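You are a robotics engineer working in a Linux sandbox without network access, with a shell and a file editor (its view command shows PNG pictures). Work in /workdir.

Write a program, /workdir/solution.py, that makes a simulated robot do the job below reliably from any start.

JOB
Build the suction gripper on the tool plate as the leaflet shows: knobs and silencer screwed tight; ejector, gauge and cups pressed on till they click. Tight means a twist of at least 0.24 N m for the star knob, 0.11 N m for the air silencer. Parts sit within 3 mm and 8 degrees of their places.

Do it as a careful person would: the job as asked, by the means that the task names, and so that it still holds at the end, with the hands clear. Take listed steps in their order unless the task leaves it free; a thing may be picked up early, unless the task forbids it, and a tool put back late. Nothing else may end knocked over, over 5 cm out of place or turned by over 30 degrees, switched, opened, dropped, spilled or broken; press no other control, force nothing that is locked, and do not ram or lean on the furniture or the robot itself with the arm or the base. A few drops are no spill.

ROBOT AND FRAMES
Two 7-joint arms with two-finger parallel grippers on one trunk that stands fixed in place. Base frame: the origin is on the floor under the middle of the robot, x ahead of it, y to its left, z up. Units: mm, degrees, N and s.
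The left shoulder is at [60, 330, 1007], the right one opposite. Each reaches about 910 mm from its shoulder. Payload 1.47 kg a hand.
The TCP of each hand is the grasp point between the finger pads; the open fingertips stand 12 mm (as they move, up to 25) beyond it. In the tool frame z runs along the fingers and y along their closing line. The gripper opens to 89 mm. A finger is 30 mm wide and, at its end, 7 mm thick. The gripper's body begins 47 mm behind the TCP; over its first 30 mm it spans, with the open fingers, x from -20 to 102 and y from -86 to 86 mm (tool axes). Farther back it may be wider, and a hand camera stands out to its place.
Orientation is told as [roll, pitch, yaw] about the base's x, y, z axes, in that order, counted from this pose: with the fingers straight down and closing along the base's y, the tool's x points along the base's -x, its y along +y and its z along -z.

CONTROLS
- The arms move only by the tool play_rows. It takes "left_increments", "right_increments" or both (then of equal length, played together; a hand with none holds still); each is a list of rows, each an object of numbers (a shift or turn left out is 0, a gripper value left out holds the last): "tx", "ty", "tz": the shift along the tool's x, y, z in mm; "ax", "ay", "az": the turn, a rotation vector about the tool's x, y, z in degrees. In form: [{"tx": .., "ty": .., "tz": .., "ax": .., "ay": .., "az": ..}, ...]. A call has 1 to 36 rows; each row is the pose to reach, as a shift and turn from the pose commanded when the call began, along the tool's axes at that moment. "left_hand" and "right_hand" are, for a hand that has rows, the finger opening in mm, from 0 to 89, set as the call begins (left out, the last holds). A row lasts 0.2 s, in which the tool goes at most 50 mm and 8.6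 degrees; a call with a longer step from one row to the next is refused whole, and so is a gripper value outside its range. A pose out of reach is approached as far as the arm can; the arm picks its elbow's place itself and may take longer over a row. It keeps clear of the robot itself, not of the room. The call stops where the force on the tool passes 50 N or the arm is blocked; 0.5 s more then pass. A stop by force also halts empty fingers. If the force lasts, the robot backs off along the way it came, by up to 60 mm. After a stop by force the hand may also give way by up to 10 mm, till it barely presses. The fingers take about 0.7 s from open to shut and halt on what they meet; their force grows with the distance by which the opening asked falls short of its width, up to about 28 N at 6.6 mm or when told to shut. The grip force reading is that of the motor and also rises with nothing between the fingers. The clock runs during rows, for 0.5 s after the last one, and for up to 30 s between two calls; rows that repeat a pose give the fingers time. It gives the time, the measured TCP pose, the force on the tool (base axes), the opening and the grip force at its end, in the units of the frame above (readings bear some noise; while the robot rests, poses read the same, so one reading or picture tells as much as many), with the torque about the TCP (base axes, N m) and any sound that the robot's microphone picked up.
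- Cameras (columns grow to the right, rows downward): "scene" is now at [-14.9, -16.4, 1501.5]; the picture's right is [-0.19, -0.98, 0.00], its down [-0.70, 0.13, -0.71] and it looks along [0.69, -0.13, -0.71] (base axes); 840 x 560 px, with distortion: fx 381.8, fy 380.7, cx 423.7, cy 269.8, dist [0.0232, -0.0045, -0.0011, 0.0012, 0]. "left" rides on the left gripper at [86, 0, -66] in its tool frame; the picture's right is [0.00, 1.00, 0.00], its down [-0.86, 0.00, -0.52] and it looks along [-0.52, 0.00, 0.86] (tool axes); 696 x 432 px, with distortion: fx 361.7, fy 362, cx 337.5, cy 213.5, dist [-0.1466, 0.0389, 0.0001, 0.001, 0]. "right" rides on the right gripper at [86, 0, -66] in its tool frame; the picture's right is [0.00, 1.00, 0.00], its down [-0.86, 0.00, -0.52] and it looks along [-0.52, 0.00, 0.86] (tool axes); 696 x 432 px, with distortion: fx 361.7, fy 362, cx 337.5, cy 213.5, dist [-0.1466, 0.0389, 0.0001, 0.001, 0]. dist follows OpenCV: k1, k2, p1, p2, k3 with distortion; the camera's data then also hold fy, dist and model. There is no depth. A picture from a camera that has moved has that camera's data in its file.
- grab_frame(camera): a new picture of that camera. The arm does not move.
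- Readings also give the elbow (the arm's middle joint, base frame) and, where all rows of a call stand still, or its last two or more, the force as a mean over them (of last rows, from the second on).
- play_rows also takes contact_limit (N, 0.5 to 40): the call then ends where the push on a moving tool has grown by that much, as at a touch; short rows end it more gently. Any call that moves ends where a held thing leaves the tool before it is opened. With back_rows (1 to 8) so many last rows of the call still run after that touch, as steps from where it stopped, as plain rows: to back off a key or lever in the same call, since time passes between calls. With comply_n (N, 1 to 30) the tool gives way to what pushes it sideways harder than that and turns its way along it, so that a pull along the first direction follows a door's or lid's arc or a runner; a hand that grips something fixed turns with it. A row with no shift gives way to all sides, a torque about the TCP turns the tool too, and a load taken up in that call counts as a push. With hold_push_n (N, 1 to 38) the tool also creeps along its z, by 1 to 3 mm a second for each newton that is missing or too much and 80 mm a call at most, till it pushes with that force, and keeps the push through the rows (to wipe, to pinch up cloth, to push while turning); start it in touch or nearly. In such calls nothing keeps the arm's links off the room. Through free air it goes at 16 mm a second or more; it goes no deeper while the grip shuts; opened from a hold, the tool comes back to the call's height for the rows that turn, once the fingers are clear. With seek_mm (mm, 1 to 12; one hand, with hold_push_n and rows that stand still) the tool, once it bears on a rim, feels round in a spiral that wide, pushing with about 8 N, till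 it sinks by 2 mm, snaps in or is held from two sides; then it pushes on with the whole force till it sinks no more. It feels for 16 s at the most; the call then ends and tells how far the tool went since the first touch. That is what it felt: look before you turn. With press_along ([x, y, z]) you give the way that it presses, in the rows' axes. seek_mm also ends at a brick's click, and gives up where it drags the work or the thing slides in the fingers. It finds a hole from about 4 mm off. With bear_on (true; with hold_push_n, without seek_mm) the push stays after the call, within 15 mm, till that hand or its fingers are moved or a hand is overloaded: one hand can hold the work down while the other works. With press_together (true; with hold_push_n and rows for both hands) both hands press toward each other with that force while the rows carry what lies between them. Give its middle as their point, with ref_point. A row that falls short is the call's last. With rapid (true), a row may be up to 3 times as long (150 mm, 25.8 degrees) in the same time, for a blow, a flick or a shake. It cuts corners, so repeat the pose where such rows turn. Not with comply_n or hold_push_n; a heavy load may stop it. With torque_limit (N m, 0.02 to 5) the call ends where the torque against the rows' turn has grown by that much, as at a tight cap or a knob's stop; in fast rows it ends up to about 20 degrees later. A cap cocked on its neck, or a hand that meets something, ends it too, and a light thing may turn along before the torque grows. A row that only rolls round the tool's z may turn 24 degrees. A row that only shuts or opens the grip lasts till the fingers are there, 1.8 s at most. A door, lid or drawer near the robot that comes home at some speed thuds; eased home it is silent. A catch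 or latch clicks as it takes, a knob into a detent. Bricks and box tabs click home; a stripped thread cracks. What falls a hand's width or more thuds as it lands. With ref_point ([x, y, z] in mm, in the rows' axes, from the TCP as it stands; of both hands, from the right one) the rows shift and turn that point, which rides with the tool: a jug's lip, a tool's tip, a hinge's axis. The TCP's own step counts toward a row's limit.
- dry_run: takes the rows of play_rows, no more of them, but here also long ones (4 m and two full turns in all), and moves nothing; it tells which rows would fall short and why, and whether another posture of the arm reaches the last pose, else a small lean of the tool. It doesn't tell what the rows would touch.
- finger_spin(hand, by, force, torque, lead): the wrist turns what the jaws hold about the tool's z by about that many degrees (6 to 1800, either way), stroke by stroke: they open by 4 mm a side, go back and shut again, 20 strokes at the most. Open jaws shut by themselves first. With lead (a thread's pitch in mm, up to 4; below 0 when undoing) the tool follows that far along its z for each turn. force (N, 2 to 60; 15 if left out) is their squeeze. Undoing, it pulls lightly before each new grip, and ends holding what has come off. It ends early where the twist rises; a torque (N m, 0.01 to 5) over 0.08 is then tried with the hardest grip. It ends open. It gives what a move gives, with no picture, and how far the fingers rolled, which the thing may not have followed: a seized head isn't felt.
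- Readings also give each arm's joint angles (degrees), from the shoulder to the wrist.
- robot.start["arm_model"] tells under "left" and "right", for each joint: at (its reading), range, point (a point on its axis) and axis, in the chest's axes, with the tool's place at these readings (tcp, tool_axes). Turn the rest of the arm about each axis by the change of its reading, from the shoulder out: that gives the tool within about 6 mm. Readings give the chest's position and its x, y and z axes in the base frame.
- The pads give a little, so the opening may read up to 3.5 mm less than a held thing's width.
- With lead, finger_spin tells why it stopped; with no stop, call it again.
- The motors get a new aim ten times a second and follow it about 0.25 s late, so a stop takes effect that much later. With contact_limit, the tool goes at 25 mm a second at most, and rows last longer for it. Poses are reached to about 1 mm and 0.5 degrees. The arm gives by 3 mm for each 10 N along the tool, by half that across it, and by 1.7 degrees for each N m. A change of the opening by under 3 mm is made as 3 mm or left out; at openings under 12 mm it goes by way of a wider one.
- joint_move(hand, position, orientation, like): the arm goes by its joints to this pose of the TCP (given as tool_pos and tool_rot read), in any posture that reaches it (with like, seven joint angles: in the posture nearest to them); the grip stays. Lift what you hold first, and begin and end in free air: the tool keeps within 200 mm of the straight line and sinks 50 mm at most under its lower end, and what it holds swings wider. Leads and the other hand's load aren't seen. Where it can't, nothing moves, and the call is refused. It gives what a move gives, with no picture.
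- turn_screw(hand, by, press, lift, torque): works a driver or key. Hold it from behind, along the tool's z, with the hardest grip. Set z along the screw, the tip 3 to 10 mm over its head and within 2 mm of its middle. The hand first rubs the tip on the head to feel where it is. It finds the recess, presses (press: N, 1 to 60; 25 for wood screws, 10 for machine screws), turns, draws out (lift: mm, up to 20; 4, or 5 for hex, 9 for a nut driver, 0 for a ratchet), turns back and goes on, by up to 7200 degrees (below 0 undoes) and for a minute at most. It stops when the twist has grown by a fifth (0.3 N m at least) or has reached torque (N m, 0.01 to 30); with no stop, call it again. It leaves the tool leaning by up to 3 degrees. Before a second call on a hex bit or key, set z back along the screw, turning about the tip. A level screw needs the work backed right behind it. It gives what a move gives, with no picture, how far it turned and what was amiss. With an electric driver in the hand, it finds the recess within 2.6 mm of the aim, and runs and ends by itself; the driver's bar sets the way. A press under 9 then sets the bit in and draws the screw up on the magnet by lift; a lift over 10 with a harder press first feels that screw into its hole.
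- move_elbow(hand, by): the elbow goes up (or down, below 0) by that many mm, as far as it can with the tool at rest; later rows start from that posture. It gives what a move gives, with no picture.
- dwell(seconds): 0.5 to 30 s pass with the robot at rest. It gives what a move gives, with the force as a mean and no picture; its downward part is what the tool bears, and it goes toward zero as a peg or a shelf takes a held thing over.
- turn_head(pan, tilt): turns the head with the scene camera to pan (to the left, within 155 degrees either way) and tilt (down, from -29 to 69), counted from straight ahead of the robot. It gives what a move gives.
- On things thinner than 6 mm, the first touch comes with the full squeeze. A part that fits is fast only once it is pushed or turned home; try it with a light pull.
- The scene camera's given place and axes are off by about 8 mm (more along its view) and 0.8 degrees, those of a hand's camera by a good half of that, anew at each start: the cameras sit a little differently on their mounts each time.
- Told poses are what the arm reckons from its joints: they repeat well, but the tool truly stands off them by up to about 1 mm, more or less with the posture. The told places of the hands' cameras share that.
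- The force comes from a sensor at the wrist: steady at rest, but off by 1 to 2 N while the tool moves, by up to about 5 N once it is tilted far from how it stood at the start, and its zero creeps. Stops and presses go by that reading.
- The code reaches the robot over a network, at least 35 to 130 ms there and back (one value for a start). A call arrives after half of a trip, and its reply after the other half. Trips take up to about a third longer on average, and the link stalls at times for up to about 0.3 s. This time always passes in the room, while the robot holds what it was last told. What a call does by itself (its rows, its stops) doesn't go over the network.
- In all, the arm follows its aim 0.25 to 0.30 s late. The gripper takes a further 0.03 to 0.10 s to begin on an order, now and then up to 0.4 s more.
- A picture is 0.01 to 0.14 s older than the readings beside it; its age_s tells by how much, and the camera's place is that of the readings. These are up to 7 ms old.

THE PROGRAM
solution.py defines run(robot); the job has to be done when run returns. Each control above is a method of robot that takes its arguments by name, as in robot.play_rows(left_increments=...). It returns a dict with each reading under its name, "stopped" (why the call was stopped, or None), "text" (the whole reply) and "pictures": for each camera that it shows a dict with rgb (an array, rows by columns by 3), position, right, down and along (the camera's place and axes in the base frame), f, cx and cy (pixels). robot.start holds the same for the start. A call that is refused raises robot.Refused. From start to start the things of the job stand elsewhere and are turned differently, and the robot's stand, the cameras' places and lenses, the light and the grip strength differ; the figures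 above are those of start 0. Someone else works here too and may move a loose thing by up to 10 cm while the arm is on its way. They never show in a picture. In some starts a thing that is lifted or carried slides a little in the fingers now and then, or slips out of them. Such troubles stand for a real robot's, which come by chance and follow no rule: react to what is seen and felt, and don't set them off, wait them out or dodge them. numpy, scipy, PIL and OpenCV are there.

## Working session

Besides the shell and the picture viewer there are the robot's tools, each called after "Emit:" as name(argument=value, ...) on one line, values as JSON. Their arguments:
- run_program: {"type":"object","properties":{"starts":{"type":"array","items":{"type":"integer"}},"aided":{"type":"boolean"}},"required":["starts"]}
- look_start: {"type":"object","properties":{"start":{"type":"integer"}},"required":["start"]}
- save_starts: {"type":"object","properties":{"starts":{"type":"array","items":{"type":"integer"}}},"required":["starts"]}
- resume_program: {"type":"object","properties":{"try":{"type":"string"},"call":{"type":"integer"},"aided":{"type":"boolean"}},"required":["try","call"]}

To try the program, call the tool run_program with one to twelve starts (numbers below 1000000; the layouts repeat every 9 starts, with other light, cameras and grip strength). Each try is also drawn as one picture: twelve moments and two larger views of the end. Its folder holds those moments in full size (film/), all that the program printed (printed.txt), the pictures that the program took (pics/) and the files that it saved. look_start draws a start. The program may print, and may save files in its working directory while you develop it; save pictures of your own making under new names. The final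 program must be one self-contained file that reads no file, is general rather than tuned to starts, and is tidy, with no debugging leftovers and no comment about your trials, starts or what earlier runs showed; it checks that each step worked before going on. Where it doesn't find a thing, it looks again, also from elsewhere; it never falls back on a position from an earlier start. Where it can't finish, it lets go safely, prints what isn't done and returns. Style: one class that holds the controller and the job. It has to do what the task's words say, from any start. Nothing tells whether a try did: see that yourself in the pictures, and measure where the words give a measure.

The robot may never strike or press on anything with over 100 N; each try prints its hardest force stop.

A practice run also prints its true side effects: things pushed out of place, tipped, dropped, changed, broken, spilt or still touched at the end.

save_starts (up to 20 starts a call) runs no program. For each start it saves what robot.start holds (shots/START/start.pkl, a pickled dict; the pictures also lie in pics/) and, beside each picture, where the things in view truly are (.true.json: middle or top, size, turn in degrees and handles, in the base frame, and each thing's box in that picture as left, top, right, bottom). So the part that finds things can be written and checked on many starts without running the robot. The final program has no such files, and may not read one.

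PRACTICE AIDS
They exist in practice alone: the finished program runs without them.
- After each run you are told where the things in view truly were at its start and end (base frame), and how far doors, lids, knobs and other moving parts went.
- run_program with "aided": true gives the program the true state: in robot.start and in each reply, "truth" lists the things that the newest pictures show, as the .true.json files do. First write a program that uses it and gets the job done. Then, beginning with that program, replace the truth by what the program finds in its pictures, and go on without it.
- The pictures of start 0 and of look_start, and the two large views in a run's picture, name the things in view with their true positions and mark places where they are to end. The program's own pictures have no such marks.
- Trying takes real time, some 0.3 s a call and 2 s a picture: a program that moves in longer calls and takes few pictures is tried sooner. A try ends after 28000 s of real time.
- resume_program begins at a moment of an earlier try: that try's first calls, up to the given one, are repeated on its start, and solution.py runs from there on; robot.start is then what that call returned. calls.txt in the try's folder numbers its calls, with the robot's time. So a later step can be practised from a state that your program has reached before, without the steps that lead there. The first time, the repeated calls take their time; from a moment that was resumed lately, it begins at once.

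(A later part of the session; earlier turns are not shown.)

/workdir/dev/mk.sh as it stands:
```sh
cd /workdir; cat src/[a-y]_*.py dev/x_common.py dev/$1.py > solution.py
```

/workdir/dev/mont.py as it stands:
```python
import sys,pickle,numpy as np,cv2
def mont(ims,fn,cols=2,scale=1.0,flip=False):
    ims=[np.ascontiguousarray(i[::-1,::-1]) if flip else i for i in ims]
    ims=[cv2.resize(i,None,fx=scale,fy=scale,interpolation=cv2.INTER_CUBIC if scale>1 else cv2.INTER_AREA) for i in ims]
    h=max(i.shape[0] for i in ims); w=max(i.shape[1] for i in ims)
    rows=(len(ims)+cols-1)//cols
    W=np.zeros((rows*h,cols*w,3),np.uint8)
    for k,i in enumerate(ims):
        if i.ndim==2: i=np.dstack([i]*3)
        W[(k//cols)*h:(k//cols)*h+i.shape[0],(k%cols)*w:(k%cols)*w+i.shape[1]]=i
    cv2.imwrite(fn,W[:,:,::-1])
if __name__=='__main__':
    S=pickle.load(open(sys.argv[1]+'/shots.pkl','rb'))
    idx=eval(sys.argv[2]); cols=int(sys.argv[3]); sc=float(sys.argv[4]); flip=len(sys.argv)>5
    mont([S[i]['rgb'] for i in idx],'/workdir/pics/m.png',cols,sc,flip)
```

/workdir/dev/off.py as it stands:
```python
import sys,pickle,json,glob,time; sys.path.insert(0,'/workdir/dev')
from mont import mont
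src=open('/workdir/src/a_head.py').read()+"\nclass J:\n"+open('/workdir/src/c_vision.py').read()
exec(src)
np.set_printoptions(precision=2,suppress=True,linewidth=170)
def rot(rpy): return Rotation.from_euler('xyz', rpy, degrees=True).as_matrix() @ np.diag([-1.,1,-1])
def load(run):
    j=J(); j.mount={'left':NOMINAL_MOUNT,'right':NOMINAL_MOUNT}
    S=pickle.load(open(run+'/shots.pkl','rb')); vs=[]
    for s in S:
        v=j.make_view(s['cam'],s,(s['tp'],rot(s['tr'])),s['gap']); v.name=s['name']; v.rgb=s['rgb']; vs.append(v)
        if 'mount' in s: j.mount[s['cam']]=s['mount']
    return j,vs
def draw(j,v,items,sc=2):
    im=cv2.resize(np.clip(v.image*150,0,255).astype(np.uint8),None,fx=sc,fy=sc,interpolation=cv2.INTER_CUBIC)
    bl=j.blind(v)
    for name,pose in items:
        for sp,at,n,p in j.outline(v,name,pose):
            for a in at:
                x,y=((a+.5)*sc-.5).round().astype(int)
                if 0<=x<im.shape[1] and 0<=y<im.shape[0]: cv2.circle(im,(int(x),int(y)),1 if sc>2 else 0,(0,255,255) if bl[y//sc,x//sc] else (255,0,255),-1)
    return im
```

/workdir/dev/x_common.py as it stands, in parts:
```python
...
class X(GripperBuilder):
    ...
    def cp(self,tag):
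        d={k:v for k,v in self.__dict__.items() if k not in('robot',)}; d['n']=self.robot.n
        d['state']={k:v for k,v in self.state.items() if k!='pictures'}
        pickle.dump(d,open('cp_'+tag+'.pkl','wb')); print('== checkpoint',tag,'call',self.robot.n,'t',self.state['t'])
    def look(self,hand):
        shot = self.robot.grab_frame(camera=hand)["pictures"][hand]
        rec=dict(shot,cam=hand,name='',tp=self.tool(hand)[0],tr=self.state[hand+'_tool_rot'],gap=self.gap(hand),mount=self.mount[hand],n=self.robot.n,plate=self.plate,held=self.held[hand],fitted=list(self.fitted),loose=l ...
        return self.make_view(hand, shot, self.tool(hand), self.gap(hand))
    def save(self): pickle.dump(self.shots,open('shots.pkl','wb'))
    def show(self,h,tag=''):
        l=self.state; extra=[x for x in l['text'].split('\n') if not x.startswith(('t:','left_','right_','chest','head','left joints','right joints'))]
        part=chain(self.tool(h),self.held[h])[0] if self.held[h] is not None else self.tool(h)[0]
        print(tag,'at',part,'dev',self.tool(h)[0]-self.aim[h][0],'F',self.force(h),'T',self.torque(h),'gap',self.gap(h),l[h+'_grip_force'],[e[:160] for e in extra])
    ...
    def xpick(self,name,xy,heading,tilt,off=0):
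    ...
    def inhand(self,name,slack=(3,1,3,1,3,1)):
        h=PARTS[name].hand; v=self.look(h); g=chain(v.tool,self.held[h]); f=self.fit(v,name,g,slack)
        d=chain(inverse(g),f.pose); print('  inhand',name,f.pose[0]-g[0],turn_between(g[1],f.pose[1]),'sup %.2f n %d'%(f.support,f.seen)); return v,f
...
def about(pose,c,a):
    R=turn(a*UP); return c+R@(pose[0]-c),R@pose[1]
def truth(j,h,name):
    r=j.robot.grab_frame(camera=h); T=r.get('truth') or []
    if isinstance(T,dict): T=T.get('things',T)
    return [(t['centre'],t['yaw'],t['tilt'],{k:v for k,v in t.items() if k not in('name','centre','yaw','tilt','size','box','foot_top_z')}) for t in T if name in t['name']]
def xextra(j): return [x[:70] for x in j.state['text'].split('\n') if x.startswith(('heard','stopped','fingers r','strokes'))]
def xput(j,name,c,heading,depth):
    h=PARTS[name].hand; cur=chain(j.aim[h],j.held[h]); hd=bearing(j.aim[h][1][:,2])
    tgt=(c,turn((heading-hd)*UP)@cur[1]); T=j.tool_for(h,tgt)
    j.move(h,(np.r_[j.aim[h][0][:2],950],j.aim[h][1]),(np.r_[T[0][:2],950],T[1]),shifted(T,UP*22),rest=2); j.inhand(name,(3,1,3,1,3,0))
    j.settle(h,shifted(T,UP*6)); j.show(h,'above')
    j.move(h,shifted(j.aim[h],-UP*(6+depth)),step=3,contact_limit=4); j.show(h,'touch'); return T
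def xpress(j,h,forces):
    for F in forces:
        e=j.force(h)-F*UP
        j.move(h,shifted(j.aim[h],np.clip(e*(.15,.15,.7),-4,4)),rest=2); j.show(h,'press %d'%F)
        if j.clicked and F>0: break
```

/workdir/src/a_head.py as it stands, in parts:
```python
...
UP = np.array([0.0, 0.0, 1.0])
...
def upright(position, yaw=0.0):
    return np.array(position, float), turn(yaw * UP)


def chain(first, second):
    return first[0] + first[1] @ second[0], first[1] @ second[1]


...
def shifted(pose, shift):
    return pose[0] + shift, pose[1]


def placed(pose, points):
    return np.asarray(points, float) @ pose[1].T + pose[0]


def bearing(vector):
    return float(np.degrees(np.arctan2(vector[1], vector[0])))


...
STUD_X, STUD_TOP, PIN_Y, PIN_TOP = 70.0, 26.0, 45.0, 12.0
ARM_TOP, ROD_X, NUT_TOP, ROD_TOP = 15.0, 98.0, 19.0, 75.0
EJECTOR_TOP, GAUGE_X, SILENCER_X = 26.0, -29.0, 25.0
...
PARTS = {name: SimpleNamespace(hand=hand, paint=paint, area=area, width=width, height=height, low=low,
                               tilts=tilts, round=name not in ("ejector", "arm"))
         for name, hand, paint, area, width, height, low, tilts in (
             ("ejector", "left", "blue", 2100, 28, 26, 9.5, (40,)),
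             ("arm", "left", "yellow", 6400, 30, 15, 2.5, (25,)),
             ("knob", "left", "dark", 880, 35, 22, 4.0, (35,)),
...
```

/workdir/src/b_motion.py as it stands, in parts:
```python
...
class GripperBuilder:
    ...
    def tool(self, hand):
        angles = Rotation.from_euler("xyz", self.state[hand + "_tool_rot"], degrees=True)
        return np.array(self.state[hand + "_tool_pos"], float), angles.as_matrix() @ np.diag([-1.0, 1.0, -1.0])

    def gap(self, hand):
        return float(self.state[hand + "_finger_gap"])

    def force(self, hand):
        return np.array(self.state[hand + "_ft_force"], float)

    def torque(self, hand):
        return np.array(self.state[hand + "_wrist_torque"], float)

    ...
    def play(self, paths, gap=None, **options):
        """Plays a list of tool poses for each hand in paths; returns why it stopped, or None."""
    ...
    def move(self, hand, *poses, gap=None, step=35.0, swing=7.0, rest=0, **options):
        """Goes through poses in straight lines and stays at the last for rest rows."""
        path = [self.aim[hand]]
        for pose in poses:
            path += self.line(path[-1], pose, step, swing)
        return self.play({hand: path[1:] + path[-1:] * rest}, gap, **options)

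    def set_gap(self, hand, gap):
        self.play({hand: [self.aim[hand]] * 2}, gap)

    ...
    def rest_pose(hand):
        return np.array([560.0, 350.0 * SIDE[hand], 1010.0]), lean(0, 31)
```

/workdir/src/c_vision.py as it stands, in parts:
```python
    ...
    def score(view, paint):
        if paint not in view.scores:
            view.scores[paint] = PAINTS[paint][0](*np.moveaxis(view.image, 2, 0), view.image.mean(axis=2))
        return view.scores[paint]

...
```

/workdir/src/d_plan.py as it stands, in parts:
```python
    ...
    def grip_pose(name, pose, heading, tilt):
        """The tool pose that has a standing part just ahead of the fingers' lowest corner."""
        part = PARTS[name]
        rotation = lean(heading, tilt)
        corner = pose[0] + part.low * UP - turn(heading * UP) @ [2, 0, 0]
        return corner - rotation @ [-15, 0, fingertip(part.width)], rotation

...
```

View /workdir/pics/m.png

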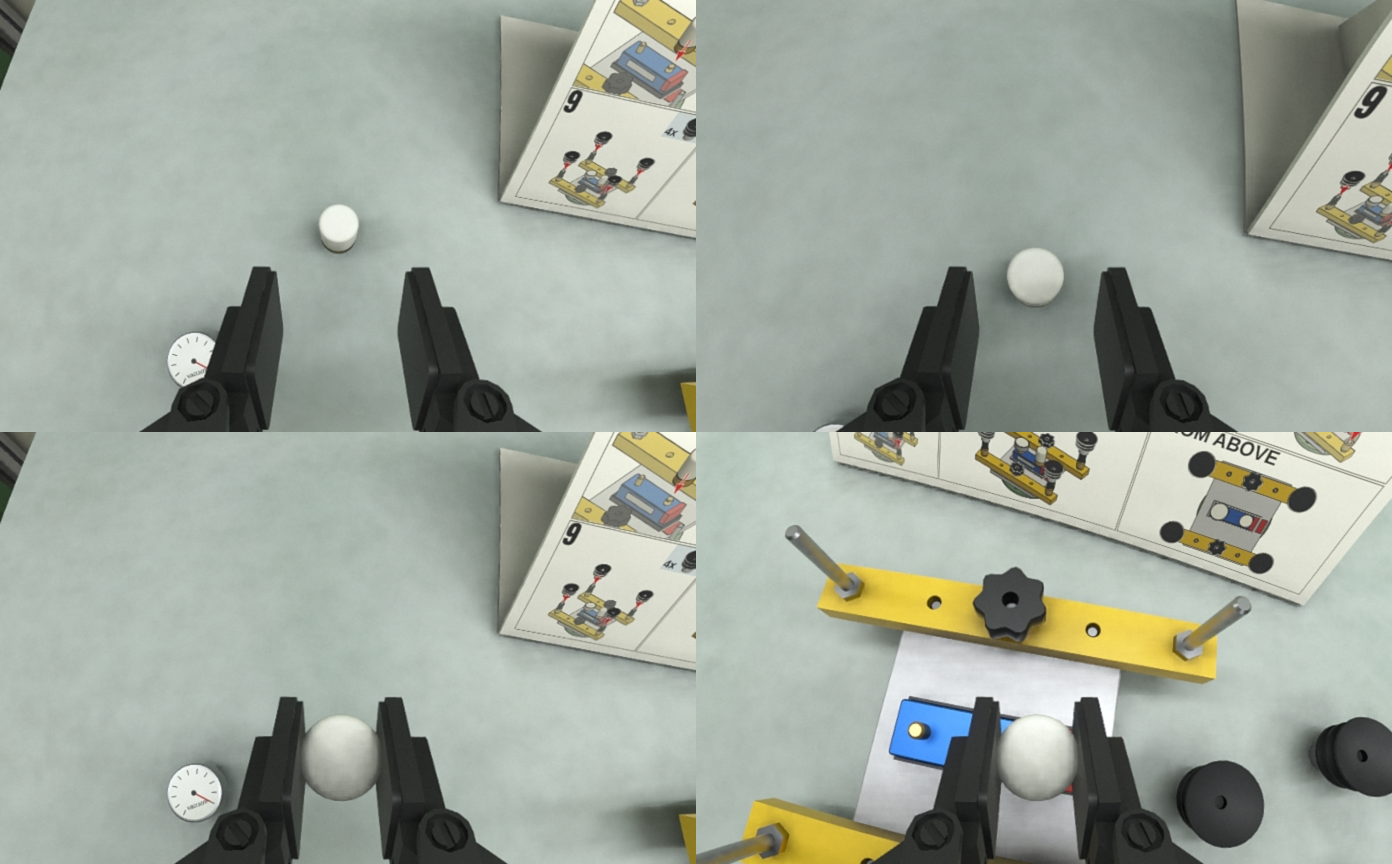

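```bash
cd /workdir && cat > dev/x5.py <<'E'
def run(robot):
    j=X(robot,('015_start0','seat')); h='left'
    try:
        name='silencer'
        c=placed(j.plate,[0,-25,34])
        g0=j.grip_pose(name,upright(c-6*UP),10,35)
        r=j.robot.grab_frame(camera=h); print([ (t['name'],t['centre']) for t in r['truth']] if isinstance(r['truth'],list) else r['truth'])
        for s,lim in enumerate((0.15,0.2,0.25,0.3,0.4,0.6,1,1)):
            now=bearing(j.aim[h][1][:,2])-10
            j.play({h:[about(g0,c,a) for a in np.linspace(now,0,12)[1:]]+[g0]}); t=j.torque(h)[2]; j.set_gap(h,0); t0=j.torque(h)[2]
            r=j.play({h:[about(g0,c,-a) for a in np.linspace(0,80,13)[1:]]},torque_limit=lim); t1=j.torque(h)[2]; e=xextra(j); F=j.force(h); gp=j.gap(h)
            j.set_gap(h,35); print(s,lim,'turned %.0f'%(10-bearing(j.tool(h)[1][:,2])),t,t0,t1,F,gp,e,truth(j,h,'ilen'))
        j.move(h,shifted(j.aim[h],UP*70)); j.look(h)
        r=j.robot.grab_frame(camera=h); print([ (t['name'],t['centre'],t['yaw']) for t in r['truth']] if isinstance(r['truth'],list) else r['truth'])
    finally: j.save()
E
sh dev/mk.sh x5
```

```text
(no output)
```

Emit:
resume_program(try="015_start0", call=365, aided=true)

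```text
start 0: the program ran to its end; ended at 876 s after 44 calls; force stops 0; side effects: none; picture: runs/016_start0/film.png
truly, at the start (base frame, mm): cup arm middle [673.0, 124.0, 778.0], turned 30.0 degrees; guide bush middle [611.0, -167.0, 748.0], turned 86.0 degrees; coil spring middle [611.0, -103.0, 753.0], turned 106.0 degrees; guide bush middle [550.0, -179.0, 748.0], turned 103.0 degrees; coil spring middle [529.0, -226.0, 753.0], turned 95.0 degrees; cup arm middle [750.0, 245.0, 778.0], turned -3.0 degrees; guide bush middle [530.0, -301.0, 748.0], turned 67.0 degrees; coil spring middle [656.0, -265.0, 753.0], turned 64.0 degrees; guide bush middle [550.0, -356.0, 748.0], turned 119.0 degrees; coil spring middle [749.0, -297.0, 753.0], turned 79.0 degrees; star knob middle [532.0, 306.0, 751.0], turned 61.0 degrees; suction cup middle [739.0, -249.0, 760.0], turned 88.0 degrees; suction cup middle [587.0, -254.0, 760.0], turned 85.0 degrees; star knob middle [544.0, 388.0, 751.0], turned 120.0 degrees; suction cup middle [700.0, -155.0, 760.0], turned 113.0 degrees; suction cup middle [719.0, -365.0, 760.0], turned 117.0 degrees
truly, at the end (base frame, mm): cup arm middle [780.0, -20.0, 823.0], turned -90.0 degrees; guide bush middle [611.0, -167.0, 748.0], turned 86.0 degrees; coil spring middle [611.0, -103.0, 753.0], turned 106.0 degrees; guide bush middle [550.0, -179.0, 748.0], turned 103.0 degrees; coil spring middle [529.0, -226.0, 753.0], turned 95.0 degrees; cup arm middle [640.0, -20.0, 823.0], turned -90.0 degrees; guide bush middle [530.0, -301.0, 748.0], turned 67.0 degrees; coil spring middle [656.0, -265.0, 753.0], turned 64.0 degrees; guide bush middle [550.0, -356.0, 748.0], turned 119.0 degrees; coil spring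 middle [749.0, -297.0, 753.0], turned 79.0 degrees; star knob middle [780.0, -20.0, 812.0], turned 41.0 degrees; suction cup middle [739.0, -249.0, 760.0], turned 88.0 degrees; suction cup middle [587.0, -254.0, 760.0], turned 85.0 degrees; star knob middle [640.0, -20.0, 812.0], turned 115.0 degrees; suction cup middle [700.0, -155.0, 760.0], turned 113.0 degrees; suction cup middle [719.0, -365.0, 760.0], turned 117.0 degrees
[('cup arm', [780.0, -20.0, 823.0]), ('guide bush', [611.0, -167.0, 748.0]), ('coil spring', [611.0, -103.0, 753.0]), ('guide bush', [550.0, -179.0, 748.0]), ('coil spring', [529.0, -226.0, 753.0]), ('cup arm', [640.0, -20.0, 823.0]), ('guide bush', [530.0, -301.0, 748.0]), ('coil spring', [656.0, -265.0, 753.0]), ('guide bush', [550.0, -356.0, 748.0]), ('coil spring', [749.0, -297.0, 753.0]), ('star knob', [780.0, -20.0, 812.0]), ('suction cup', [739.0, -249.0, 760.0]), ('suction cup', [587.0, -254.0, 760.0]), ('star knob', [640.0, -20.0, 812.0]), ('suction cup', [700.0, -155.0, 760.0]), ('suction cup', [719.0, -365.0, 760.0])]
0 0.15 turned 5 -0.07 -0.04 -0.2 [0.4 0.1 0.2] 24.5 ['stopped in row 3 (left hand): the torque grew by the amount asked; the'] []
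1 0.2 turned 9 -0.04 -0.06 -0.18 [2.1 0.2 0.1] 24.8 ['stopped in row 3 (left hand): the torque grew by the amount asked; the'] []
2 0.25 turned 9 -0.02 0.0 -0.18 [0.2 0.6 0.8] 24.8 ['stopped in row 3 (left hand): the torque grew by the amount asked; the'] []
3 0.3 turned 8 -0.06 -0.06 -0.22 [ 1.4  0.1 -0.5] 24.8 ['stopped in row 3 (left hand): the torque grew by the amount asked; the'] []
4 0.4 turned 14 -0.01 0.01 -0.21 [ 0.4  0.7 -0.2] 24.8 ['stopped in row 4 (left hand): the torque grew by the amount asked; the'] []
5 0.6 turned 80 -0.05 -0.01 0.36 [ 1.4 -0.2  0.7] 24.8 [] []
6 1 turned 80 -0.02 -0.05 0.32 [ 2.5  0.4 -0.2] 24.8 [] []
7 1 turned 80 -0.05 -0.07 0.35 [-0.4  0.9 -0.1] 24.8 [] []
[('cup arm', [780.0, -20.0, 823.0], -90.0), ('guide bush', [611.0, -167.0, 748.0], 86.0), ('coil spring', [611.0, -103.0, 753.0], 106.0), ('guide bush', [550.0, -179.0, 748.0], 103.0), ('coil spring', [529.0, -226.0, 753.0], 95.0), ('cup arm', [640.0, -20.0, 823.0], -90.0), ('guide bush', [530.0, -301.0, 748.0], 67.0), ('coil spring', [656.0, -265.0, 753.0], 64.0), ('guide bush', [550.0, -356.0, 748.0], 119.0), ('coil spring', [749.0, -297.0, 753.0], 79.0), ('star knob', [780.0, -20.0, 812.0], 41.0), ('suction cup', [739.0, -249.0, 760.0], 88.0), ('suction cup', [587.0, -254.0, 760.0], 85.0), ('star knob', [640.0, -20.0, 812.0], 115.0), ('suction cup', [700.0, -155.0, 760.0], 113.0), ('suction cup', [719.0, -365.0, 760.0], 117.0)]
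```

```bash
cd /workdir && cat > dev/x6.py <<'E'
def run(robot):
    j=X(robot,('015_start0','seat')); h='left'
    try:
        j.move(h,shifted(j.aim[h],UP*110),j.rest_pose(h))
        j.xpick('gauge',[810.3,389.8],0,40); j.inhand('gauge',(3,1,3,1,3,0))
        c=placed(j.plate,[0,29,38]); T=xput(j,'gauge',c,-30,14); j.clicked=False
        xpress(j,h,(4,6,8,10,12,14,16,18,20,22,24,26)); xpress(j,h,(0,)*5)
        j.move(h,shifted(j.aim[h],UP*4),rest=2); j.show(h,'pull'); j.move(h,shifted(j.aim[h],-UP*4),rest=2)
        j.set_gap(h,49); j.held[h]=None; j.move(h,shifted(j.aim[h],UP*60),rest=2); j.look(h); j.move(h,shifted(j.aim[h],UP*60),j.rest_pose(h))
        j.cp('gauge'); h='right'
        rod=placed(j.plate,[70.3,98,75])
        for name,xy,hd,depth in (('bush',[550.4,-356],0,60),('spring',[749.5,-297.5],-20,44),('cup',[719.6,-365],-10,18)):
            j.xpick(name,xy,hd,35); j.inhand(name,(3,1,3,1,3,0))
            T=xput(j,name,rod,20,depth)
            if name=='cup':
                j.clicked=False; xpress(j,h,(4,6,8,10,12,14,16,18,20,22,24,26)); xpress(j,h,(0,)*5)
                j.move(h,shifted(j.aim[h],UP*4),rest=2); j.show(h,'pull'); j.move(h,shifted(j.aim[h],-UP*4),rest=2)
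            j.set_gap(h,PARTS[name].width+12); j.held[h]=None; j.move(h,shifted(T,UP*45),rest=2); j.look(h); print(truth(j,h,name)[:4])
        j.cp('cup')
    finally: j.save()
E
sh dev/mk.sh x6
```

```text
(no output)
```

Emit:
resume_program(try="015_start0", call=365, aided=true)

```text
start 0: the program ran to its end; ended at 966 s after 118 calls; force stops 0; side effects: none; picture: runs/017_start0/film.png
truly, at the start (base frame, mm): cup arm middle [673.0, 124.0, 778.0], turned 30.0 degrees; guide bush middle [611.0, -167.0, 748.0], turned 86.0 degrees; coil spring middle [611.0, -103.0, 753.0], turned 106.0 degrees; guide bush middle [550.0, -179.0, 748.0], turned 103.0 degrees; coil spring middle [529.0, -226.0, 753.0], turned 95.0 degrees; cup arm middle [750.0, 245.0, 778.0], turned -3.0 degrees; guide bush middle [530.0, -301.0, 748.0], turned 67.0 degrees; coil spring middle [656.0, -265.0, 753.0], turned 64.0 degrees; guide bush middle [550.0, -356.0, 748.0], turned 119.0 degrees; coil spring middle [749.0, -297.0, 753.0], turned 79.0 degrees; star knob middle [532.0, 306.0, 751.0], turned 61.0 degrees; suction cup middle [739.0, -249.0, 760.0], turned 88.0 degrees; suction cup middle [587.0, -254.0, 760.0], turned 85.0 degrees; star knob middle [544.0, 388.0, 751.0], turned 120.0 degrees; suction cup middle [700.0, -155.0, 760.0], turned 113.0 degrees; suction cup middle [719.0, -365.0, 760.0], turned 117.0 degrees
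truly, at the end (base frame, mm): cup arm middle [780.0, -20.0, 823.0], turned -90.0 degrees; guide bush middle [611.0, -167.0, 748.0], turned 86.0 degrees; coil spring middle [611.0, -103.0, 753.0], turned 106.0 degrees; guide bush middle [550.0, -179.0, 748.0], turned 103.0 degrees; coil spring middle [529.0, -226.0, 753.0], turned 95.0 degrees; cup arm middle [640.0, -20.0, 823.0], turned -90.0 degrees; guide bush middle [530.0, -301.0, 748.0], turned 67.0 degrees; coil spring middle [656.0, -265.0, 753.0], turned 64.0 degrees; guide bush middle [780.0, 77.0, 814.0], turned 138.0 degrees; coil spring middle [780.0, 77.0, 835.0], turned 130.0 degrees; star knob middle [780.0, -20.0, 812.0], turned 41.0 degrees; suction cup middle [737.0, -243.0, 760.0], turned 88.0 degrees; suction cup middle [587.0, -254.0, 760.0], turned 85.0 degrees; star knob middle [640.0, -20.0, 812.0], turned 115.0 degrees; suction cup middle [700.0, -155.0, 760.0], turned 113.0 degrees; suction cup middle [781.0, 77.0, 868.0], turned 146.0 degrees
n 80
  inhand cup [-0.54 -1.62 -1.24] [-0.06  1.73  0.01] sup 0.54 n 80
above at [779.46  78.15 865.23] dev [ 0.22  0.55 -0.47] F [-0.8  1.4  0. ] T [-0.16 -0.08 -0.14] gap 37.1 25.7 []
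touch at [780.78  77.43 858.35] dev [ 1.22 -0.15  0.  ] F [-0.5  0.7  0.4] T [-0.19 -0.15 -0.16] gap 37.1 25.4 ["stopped in row 5 (right hand): the force on the tool changed by as much as was asked; the commanded pose now lies on the row's line, as far along as the tool go"]
press 4 at [780.13  76.99 858.24] dev [ 0.79 -0.46  2.42] F [1.2 1.1 3.1] T [-0.2  -0.15 -0.15] gap 37.1 25.8 []
press 6 at [780.26  77.03 858.14] dev [ 0.71 -0.52  4.35] F [-0.3 -0.1  4.8] T [-0.24 -0.14 -0.17] gap 37.1 25.3 []
press 8 at [780.47  77.13 857.95] dev [ 0.86 -0.51  6.39] F [0.2 0.4 6.6] T [-0.21 -0.09 -0.14] gap 37.1 25.2 []
press 10 at [780.59  77.09 849.25] dev [ 0.93 -0.77  0.07] F [2.6 1.5 0.8] T [-0.22 -0.15 -0.17] gap 43.9 27.4 []
press 12 at [780.69  77.39 849.15] dev [ 0.64 -0.69  3.97] F [ 0.7 -0.3  3.9] T [-0.25 -0.09 -0.15] gap 43.9 27.4 []
press 14 at [780.86  77.51 849.06] dev [ 0.63 -0.55  7.87] F [-0.8 -1.2  7.2] T [-0.3   0.   -0.16] gap 43.9 27.7 []
press 16 at [781.66  77.61 848.76] dev [ 1.55 -0.27 11.57] F [-1.  -0.8 10.6] T [-0.25  0.01 -0.14] gap 43.9 28.2 []
press 18 at [782.14  77.7  848.68] dev [ 1.9  -0.15 15.47] F [-1.6 -1.5 14.1] T [-0.29 -0.02 -0.16] gap 43.9 28.2 []
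press 20 at [782.48  77.95 848.69] dev [ 2.34  0.28 19.47] F [-3.3 -2.6 17.2] T [-0.3  -0.05 -0.16] gap 43.9 28.1 []
press 22 at [782.68  77.82 847.61] dev [ 2.84  0.47 21.73] F [-2.2 -1.5 18.8] T [-0.3  -0.1  -0.17] gap 43.9 27.9 ['heard: snap']
press 0 at [782.59  77.95 847.6 ] dev [ 3.17  0.79 17.73] F [ 0.5 -0.2 15.1] T [-0.22 -0.21 -0.18] gap 43.9 28.0 []
press 0 at [782.45  77.91 847.69] dev [ 3.09  0.82 13.83] F [ 2.6  1.1 11.3] T [-0.18 -0.21 -0.19] gap 43.9 27.6 []
press 0 at [782.3   77.92 847.68] dev [2.7  0.66 9.83] F [1.9 1.2 7.9] T [-0.11 -0.17 -0.22] gap 43.9 27.6 []
press 0 at [782.09  77.84 847.66] dev [2.42 0.48 5.83] F [2.4 0.9 4.7] T [-0.06 -0.16 -0.23] gap 43.9 27.1 []
press 0 at [781.96  77.79 847.65] dev [2.06 0.34 2.54] F [4.5 1.8 2.1] T [-0.03 -0.1  -0.21] gap 43.9 27.8 []
pull at [781.8   77.8  847.64] dev [ 2.06  0.34 -1.46] F [ 6.6  3.1 -1.6] T [ 0.07 -0.11 -0.2 ] gap 43.9 27.9 []
[([780.0, -20.0, 823.0], -90.0, 0, {}), ([640.0, -20.0, 823.0], -90.0, 0, {}), ([737.0, -243.0, 760.0], 88.0, 0, {}), ([587.0, -254.0, 760.0], 85.0, 0, {})]
== checkpoint cup call 483 t 966.1
```

```bash
cd /workdir && cat runs/017_start0/printed.txt | cut -c1-170 | head -52;  python3 dev/mont.py runs/017_start0 "range(16)" 4 0.6
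```

```text
down at [804.  390.9 774.1] dev [ 0.32 -0.53  0.88] F [-0.4  0.6 -0.1] T [-0.06 -0.07 -0.07] gap 48.2 0.1 []
shut at [809.54 390.82 740.  ] dev [ 0.22 -0.63  0.98] F [-0.3  0.5  0. ] T [-0.05 -0.04 -0.04] gap 35.6 27.8 []
lifted at [809.54 390.82 780.1 ] dev [0.06 0.14 0.55] F [-0.4  0.4 -0.5] T [-0.05 -0.08 -0.04] gap 35.6 27.6 []
  inhand gauge [ 1.82 -0.09  7.78] [-0.09 -0.74 -0.  ] sup 0.87 n 84
  inhand gauge [ 0.85 -0.59  4.53] [0.75 1.02 0.  ] sup 0.94 n 86
above at [709.44   9.09 828.77] dev [ 0.3  -0.38  0.1 ] F [-0.3  0.2 -0.7] T [-0.01 -0.07  0.  ] gap 35.6 28.1 []
touch at [709.22   9.76 820.36] dev [0.1  0.22 0.  ] F [-0.2  1.   0. ] T [ 0.    0.   -0.03] gap 35.6 28.0 ["stopped in row 6 (left hand): the force on the tool changed 
press 4 at [709.52   9.6  820.58] dev [ 0.33 -0.03  3.  ] F [-0.6  0.9  2.7] T [ 0.01 -0.01 -0.01] gap 35.6 28.5 []
press 6 at [709.41   9.6  820.58] dev [ 0.32 -0.17  5.31] F [-2.8  2.3  6.2] T [ 0.06  0.08 -0.02] gap 35.6 27.7 []
press 8 at [709.44   9.68 820.4 ] dev [ 0.64 -0.41  6.37] F [-1.7  1.9  6.5] T [ 0.04  0.02 -0.02] gap 35.6 27.6 []
press 10 at [709.39   9.75 820.41] dev [ 0.79 -0.6   8.82] F [-2.6  2.3  8.8] T [ 0.07  0.06 -0.01] gap 35.6 27.7 []
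press 12 at [709.8    9.69 820.03] dev [ 1.48 -0.94 10.66] F [-3.   2.6 10.3] T [ 0.07  0.04 -0.03] gap 35.6 27.7 []
press 14 at [709.43  10.07 810.63] dev [ 1.63 -0.83  3.85] F [ 1.8 -0.3  2.6] T [-0.18 -0.2  -0.02] gap 35.6 27.9 ['heard: snap']
press 0 at [709.43  10.13 810.61] dev [ 1.46 -0.79  2.03] F [1.7 0.5 2.1] T [-0.2  -0.15 -0.05] gap 35.6 28.2 []
press 0 at [709.37  10.16 810.6 ] dev [ 1.21 -0.86  0.56] F [ 2.9 -0.4 -0.1] T [-0.17 -0.19 -0.04] gap 35.6 27.8 []
press 0 at [709.34  10.23 810.59] dev [ 0.77 -0.8   0.63] F [ 2.8 -0.4 -0.1] T [-0.16 -0.19 -0.04] gap 35.6 28.1 []
press 0 at [709.4   10.17 810.58] dev [ 0.45 -0.84  0.7 ] F [0.3 0.6 0.2] T [-0.12 -0.14 -0.02] gap 35.6 27.7 []
press 0 at [709.4   10.17 810.58] dev [ 0.41 -0.93  0.56] F [ 0.   0.6 -0.3] T [-0.12 -0.13 -0.02] gap 35.6 27.4 []
pull at [709.27  10.18 810.56] dev [ 0.41 -0.93 -3.44] F [ 2.8 -1.9 -5.3] T [-0.13 -0.18  0.  ] gap 35.6 27.9 []
== checkpoint gauge call 400 t 859.5
down at [ 546.2 -356.   770.4] dev [0.11 0.34 0.05] F [-0.9  1.1  0. ] T [-0.12 -0.11 -0.09] gap 32.8 0.0 []
shut at [ 550.19 -356.18  740.02] dev [ 0.11  0.34 -0.05] F [-0.8  1.2 -0.1] T [-0.15 -0.1  -0.11] gap 18.7 27.8 []
lifted at [ 550.89 -355.92  780.02] dev [ 0.36  0.34 -0.23] F [-0.9  1.3 -0.2] T [-0.16 -0.1  -0.12] gap 18.7 28.1 []
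  inhand bush [ 0.37 -0.47  0.13] [ 0.01 -0.01 -0.  ] sup 0.82 n 68
  inhand bush [-1.03 -0.92  1.74] [-2.7   6.67  0.05] sup 0.97 n 68
above at [779.29  77.19 865.21] dev [ 0.17 -0.54  0.09] F [-0.6  1.4  0.1] T [-0.18 -0.05 -0.13] gap 18.7 28.1 []
touch at [780.8   77.31 806.54] dev [ 1.47 -0.44  0.  ] F [2.4 1.5 0.7] T [-0.15 -0.21 -0.15] gap 18.7 27.8 ["stopped in row 22 (right hand): the force on the tool change
[([611.0, -167.0, 748.0], 86.0, 0, {}), ([550.0, -179.0, 748.0], 103.0, 0, {}), ([530.0, -301.0, 748.0], 67.0, 0, {}), ([780.0, 77.0, 814.0], 138.0, 0, {})]
down at [ 746.6 -299.2  780.7] dev [ 0.97 -1.16  0.  ] F [-0.8  1.2 -0.2] T [-0.16 -0.12 -0.08] gap 31.3 0.0 ["stopped in row 6 (right hand): the force on the tool change
shut at [ 749.3 -298.7  739.9] dev [0.57 0.54 0.2 ] F [-1.1  1.6  0. ] T [-0.18 -0.13 -0.11] gap 16.9 28.1 []
lifted at [ 748.97 -297.77  772.27] dev [0.24 0.51 0.89] F [-0.9  1.5 -0.5] T [-0.18 -0.13 -0.1 ] gap 16.9 27.6 []
  inhand spring [-0.7  -0.34 -2.04] [ 0.56  0.6  -0.  ] sup 1.00 n 37
  inhand spring [-0.27 -0.69 -1.82] [ 0.08  0.76 -0.  ] sup 0.97 n 37
above at [779.42  78.31 866.49] dev [0.02 0.43 0.96] F [-0.7  1.1 -0.1] T [-0.14 -0.09 -0.12] gap 16.9 28.5 []
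touch at [779.72  78.61 860.29] dev [0.32 0.73 0.  ] F [-0.4  1.5  0.8] T [-0.18 -0.1  -0.15] gap 16.9 27.4 ["stopped in row 5 (right hand): the force on the tool changed
[([611.0, -103.0, 753.0], 106.0, 0, {}), ([529.0, -226.0, 753.0], 95.0, 0, {}), ([656.0, -265.0, 753.0], 64.0, 0, {}), ([776.0, 79.0, 868.0], 115.0, 24, {})]
down at [ 717.4 -365.3  780.5] dev [ 0.68  0.81 -0.68] F [-1.   1.4 -0.2] T [-0.17 -0.14 -0.12] gap 58.7 0.1 []
shut at [ 719.72 -366.3   739.83] dev [0.48 0.31 0.22] F [-1.   1.4  2. ] T [-0.19 -0.1  -0.13] gap 37.1 25.6 []
lifted at [ 719.63 -365.94  778.73] dev [-0.    0.16 -0.66] F [-0.6  1.8 -0.4] T [-0.21 -0.1  -0.15] gap 37.1 25.6 []
  inhand cup [-1.36 -0.37 -1.97] [0.25 1.42 0.  ] sup 0.50 n 80
  inhand cup [-0.54 -1.62 -1.24] [-0.06  1.73  0.01] sup 0.54 n 80
above at [779.46  78.15 865.23] dev [ 0.22  0.55 -0.47] F [-0.8  1.4  0. ] T [-0.16 -0.08 -0.14] gap 37.1 25.7 []
touch at [780.78  77.43 858.35] dev [ 1.22 -0.15  0.  ] F [-0.5  0.7  0.4] T [-0.19 -0.15 -0.16] gap 37.1 25.4 ["stopped in row 5 (right hand): the force on the tool chan
press 4 at [780.13  76.99 858.24] dev [ 0.79 -0.46  2.42] F [1.2 1.1 3.1] T [-0.2  -0.15 -0.15] gap 37.1 25.8 []
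press 6 at [780.26  77.03 858.14] dev [ 0.71 -0.52  4.35] F [-0.3 -0.1  4.8] T [-0.24 -0.14 -0.17] gap 37.1 25.3 []
press 8 at [780.47  77.13 857.95] dev [ 0.86 -0.51  6.39] F [0.2 0.4 6.6] T [-0.21 -0.09 -0.14] gap 37.1 25.2 []
press 10 at [780.59  77.09 849.25] dev [ 0.93 -0.77  0.07] F [2.6 1.5 0.8] T [-0.22 -0.15 -0.17] gap 43.9 27.4 []
press 12 at [780.69  77.39 849.15] dev [ 0.64 -0.69  3.97] F [ 0.7 -0.3  3.9] T [-0.25 -0.09 -0.15] gap 43.9 27.4 []
press 14 at [780.86  77.51 849.06] dev [ 0.63 -0.55  7.87] F [-0.8 -1.2  7.2] T [-0.3   0.   -0.16] gap 43.9 27.7 []
press 16 at [781.66  77.61 848.76] dev [ 1.55 -0.27 11.57] F [-1.  -0.8 10.6] T [-0.25  0.01 -0.14] gap 43.9 28.2 []
press 18 at [782.14  77.7  848.68] dev [ 1.9  -0.15 15.47] F [-1.6 -1.5 14.1] T [-0.29 -0.02 -0.16] gap 43.9 28.2 []
press 20 at [782.48  77.95 848.69] dev [ 2.34  0.28 19.47] F [-3.3 -2.6 17.2] T [-0.3  -0.05 -0.16] gap 43.9 28.1 []
```

View /workdir/pics/m.png

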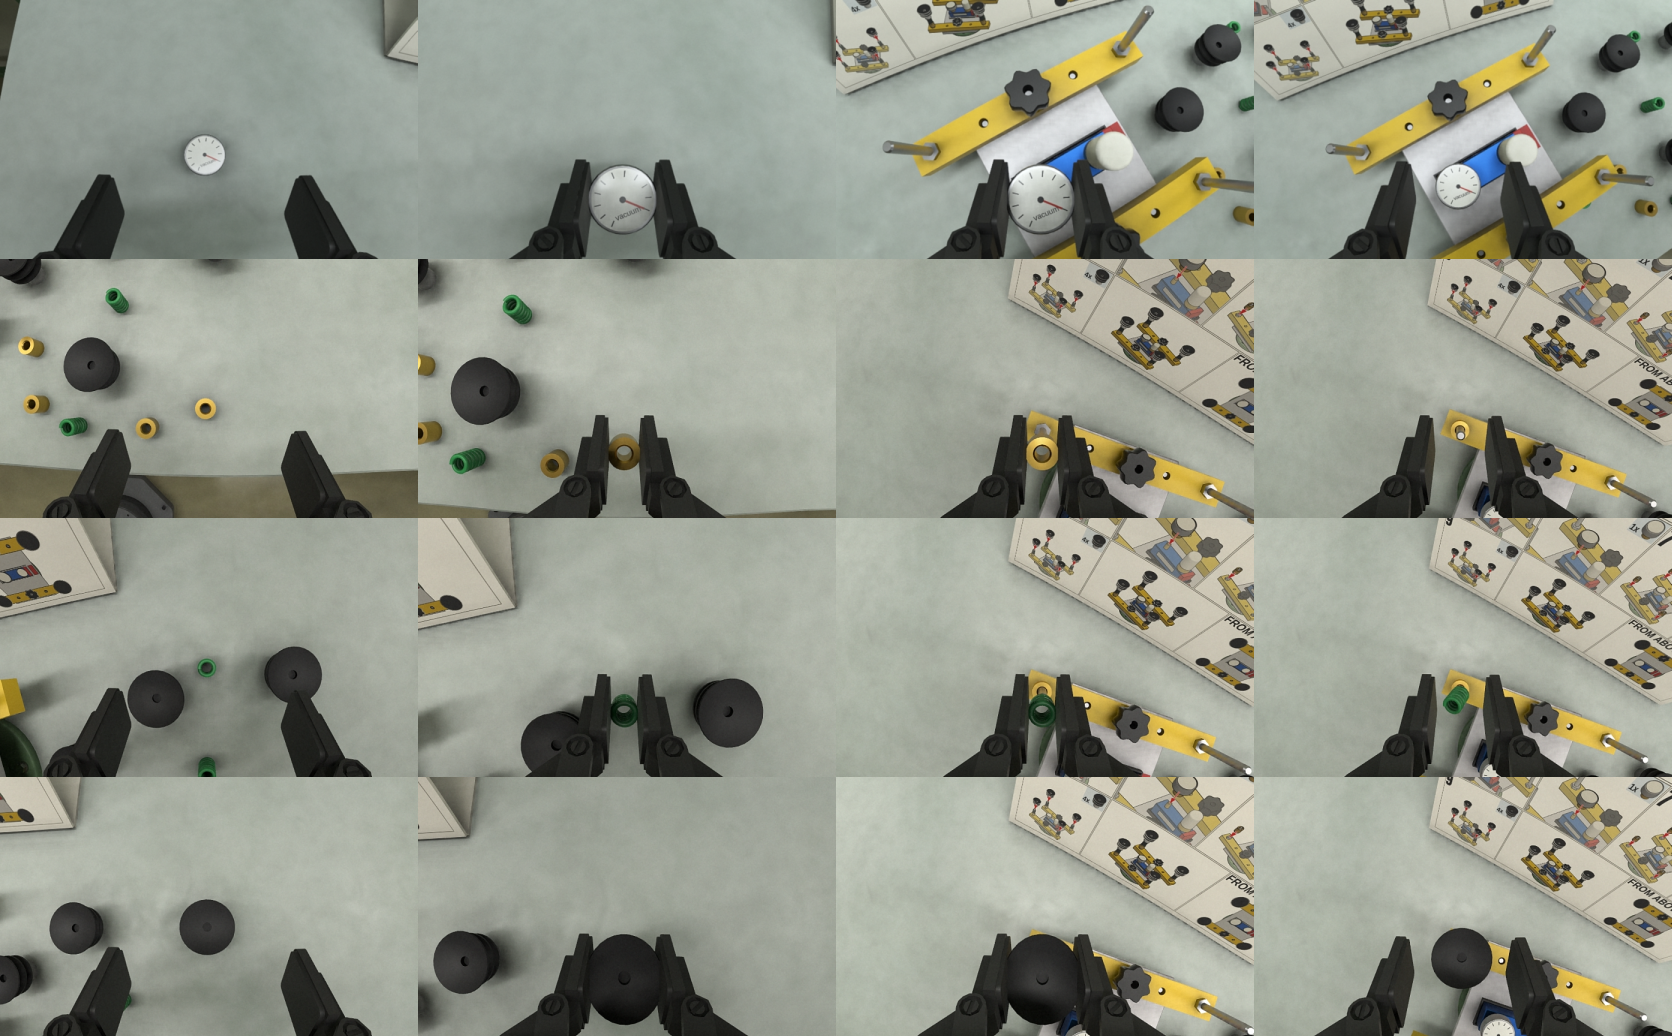

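```bash
cd /workdir && sed -i 's/ARM_TOP, ROD_X, NUT_TOP, ROD_TOP = 15.0, 98.0, 19.0, 75.0/ARM_TOP, ROD_X, NUT_TOP, ROD_TOP = 16.0, 98.0, 21.0, 75.0/' src/a_head.py && cat > dev/t2.py <<'E'
from off import *
j,vs=load('/workdir/runs/017_start0'); S=pickle.load(open('/workdir/runs/017_start0/shots.pkl','rb'))
ims=[]
for i,name in ((1,'gauge'),(2,'gauge'),(5,'bush'),(6,'bush'),(9,'spring'),(10,'spring'),(13,'cup'),(14,'cup')):
    v=vs[i]; g=chain(v.tool,S[i]['held']); v.image=v.image**0.6
    ims.append(draw(j,v,[(name,g)],2)[440:864,460:900])
j,vs=load('/workdir/runs/015_start0'); S=pickle.load(open('/workdir/runs/015_start0/shots.pkl','rb'))
for i in (2,3):
    v=vs[i]; g=chain(v.tool,S[i]['held']); ims.append(draw(j,v,[('silencer',g)],2)[440:864,460:900])
j,vs=load('/workdir/runs/009_start0'); S=pickle.load(open('/workdir/runs/009_start0/shots.pkl','rb'))
for i in (4,5):
    v=vs[i]; g=chain(v.tool,S[i]['held']); v.image=v.image**0.6; ims.append(draw(j,v,[('knob',g)],2)[440:864,460:900])
mont(ims,'/workdir/pics/m.png',4)
E
cd dev && python3 t2.py
```

```text
(no output)
```

View /workdir/pics/m.png

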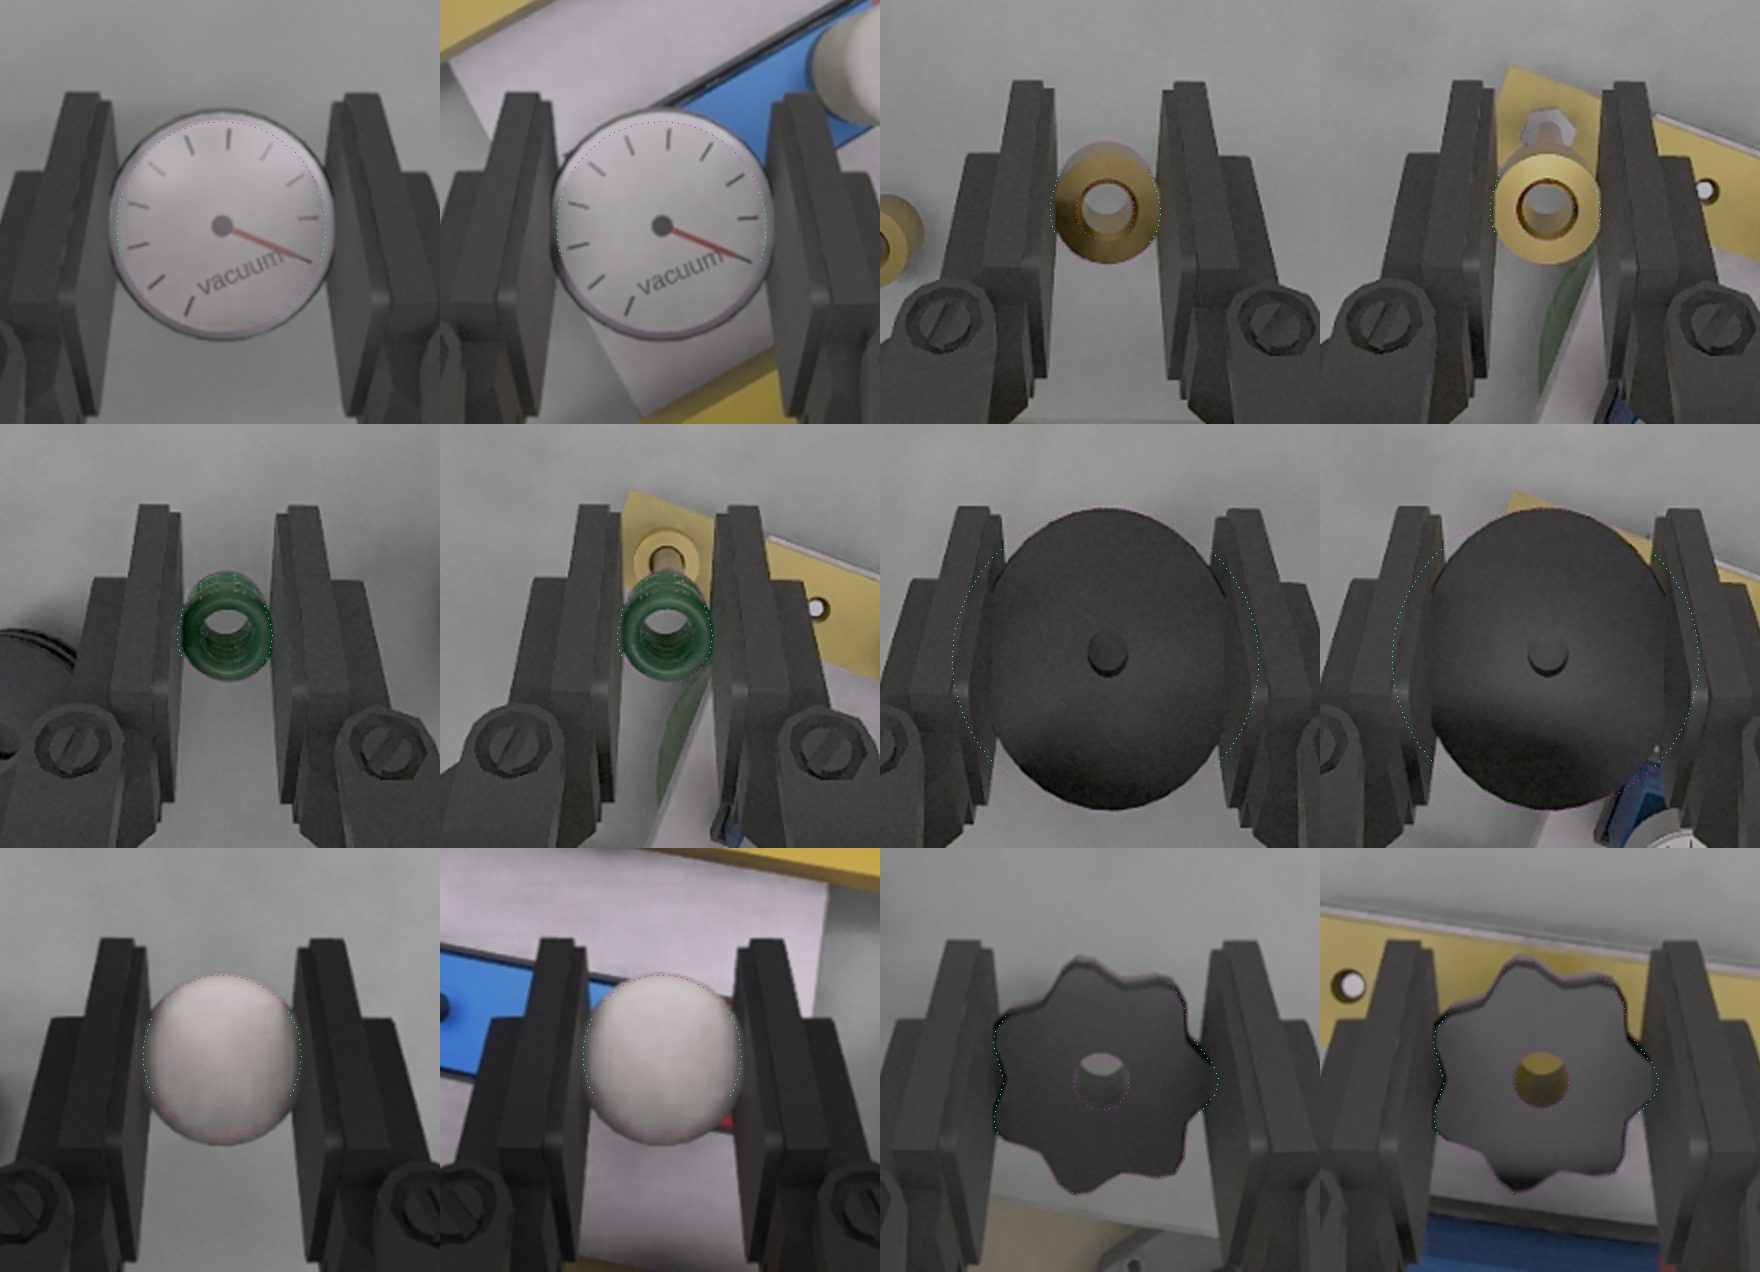

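```bash
cd /workdir && cat > dev/t3.py <<'E'
from off import *
ims=[]
for st in (0,5,7,8):
    j,vs=load(f'/workdir/runs/005_start{st}')
    v=[v for v in vs if v.hand=='left' and v.name=='survey'][-1]
    sc=cv2.GaussianBlur(j.score(v,'light'),(0,0),1.0); sc=sc-cv2.morphologyEx(sc,cv2.MORPH_OPEN,np.ones((101,101),np.uint8))
    ims+= [v.rgb,np.clip(sc*500,0,255).astype(np.uint8)]
    print(v.tool[0])
mont(ims,'/workdir/pics/m.png',2)
E
cd dev && python3 t3.py
```

```text
[760.2 279.8 999.8]
[760.2 279.1 999.8]
[760.  280.5 999.9]
[ 760.7  279.4 1000. ]
```

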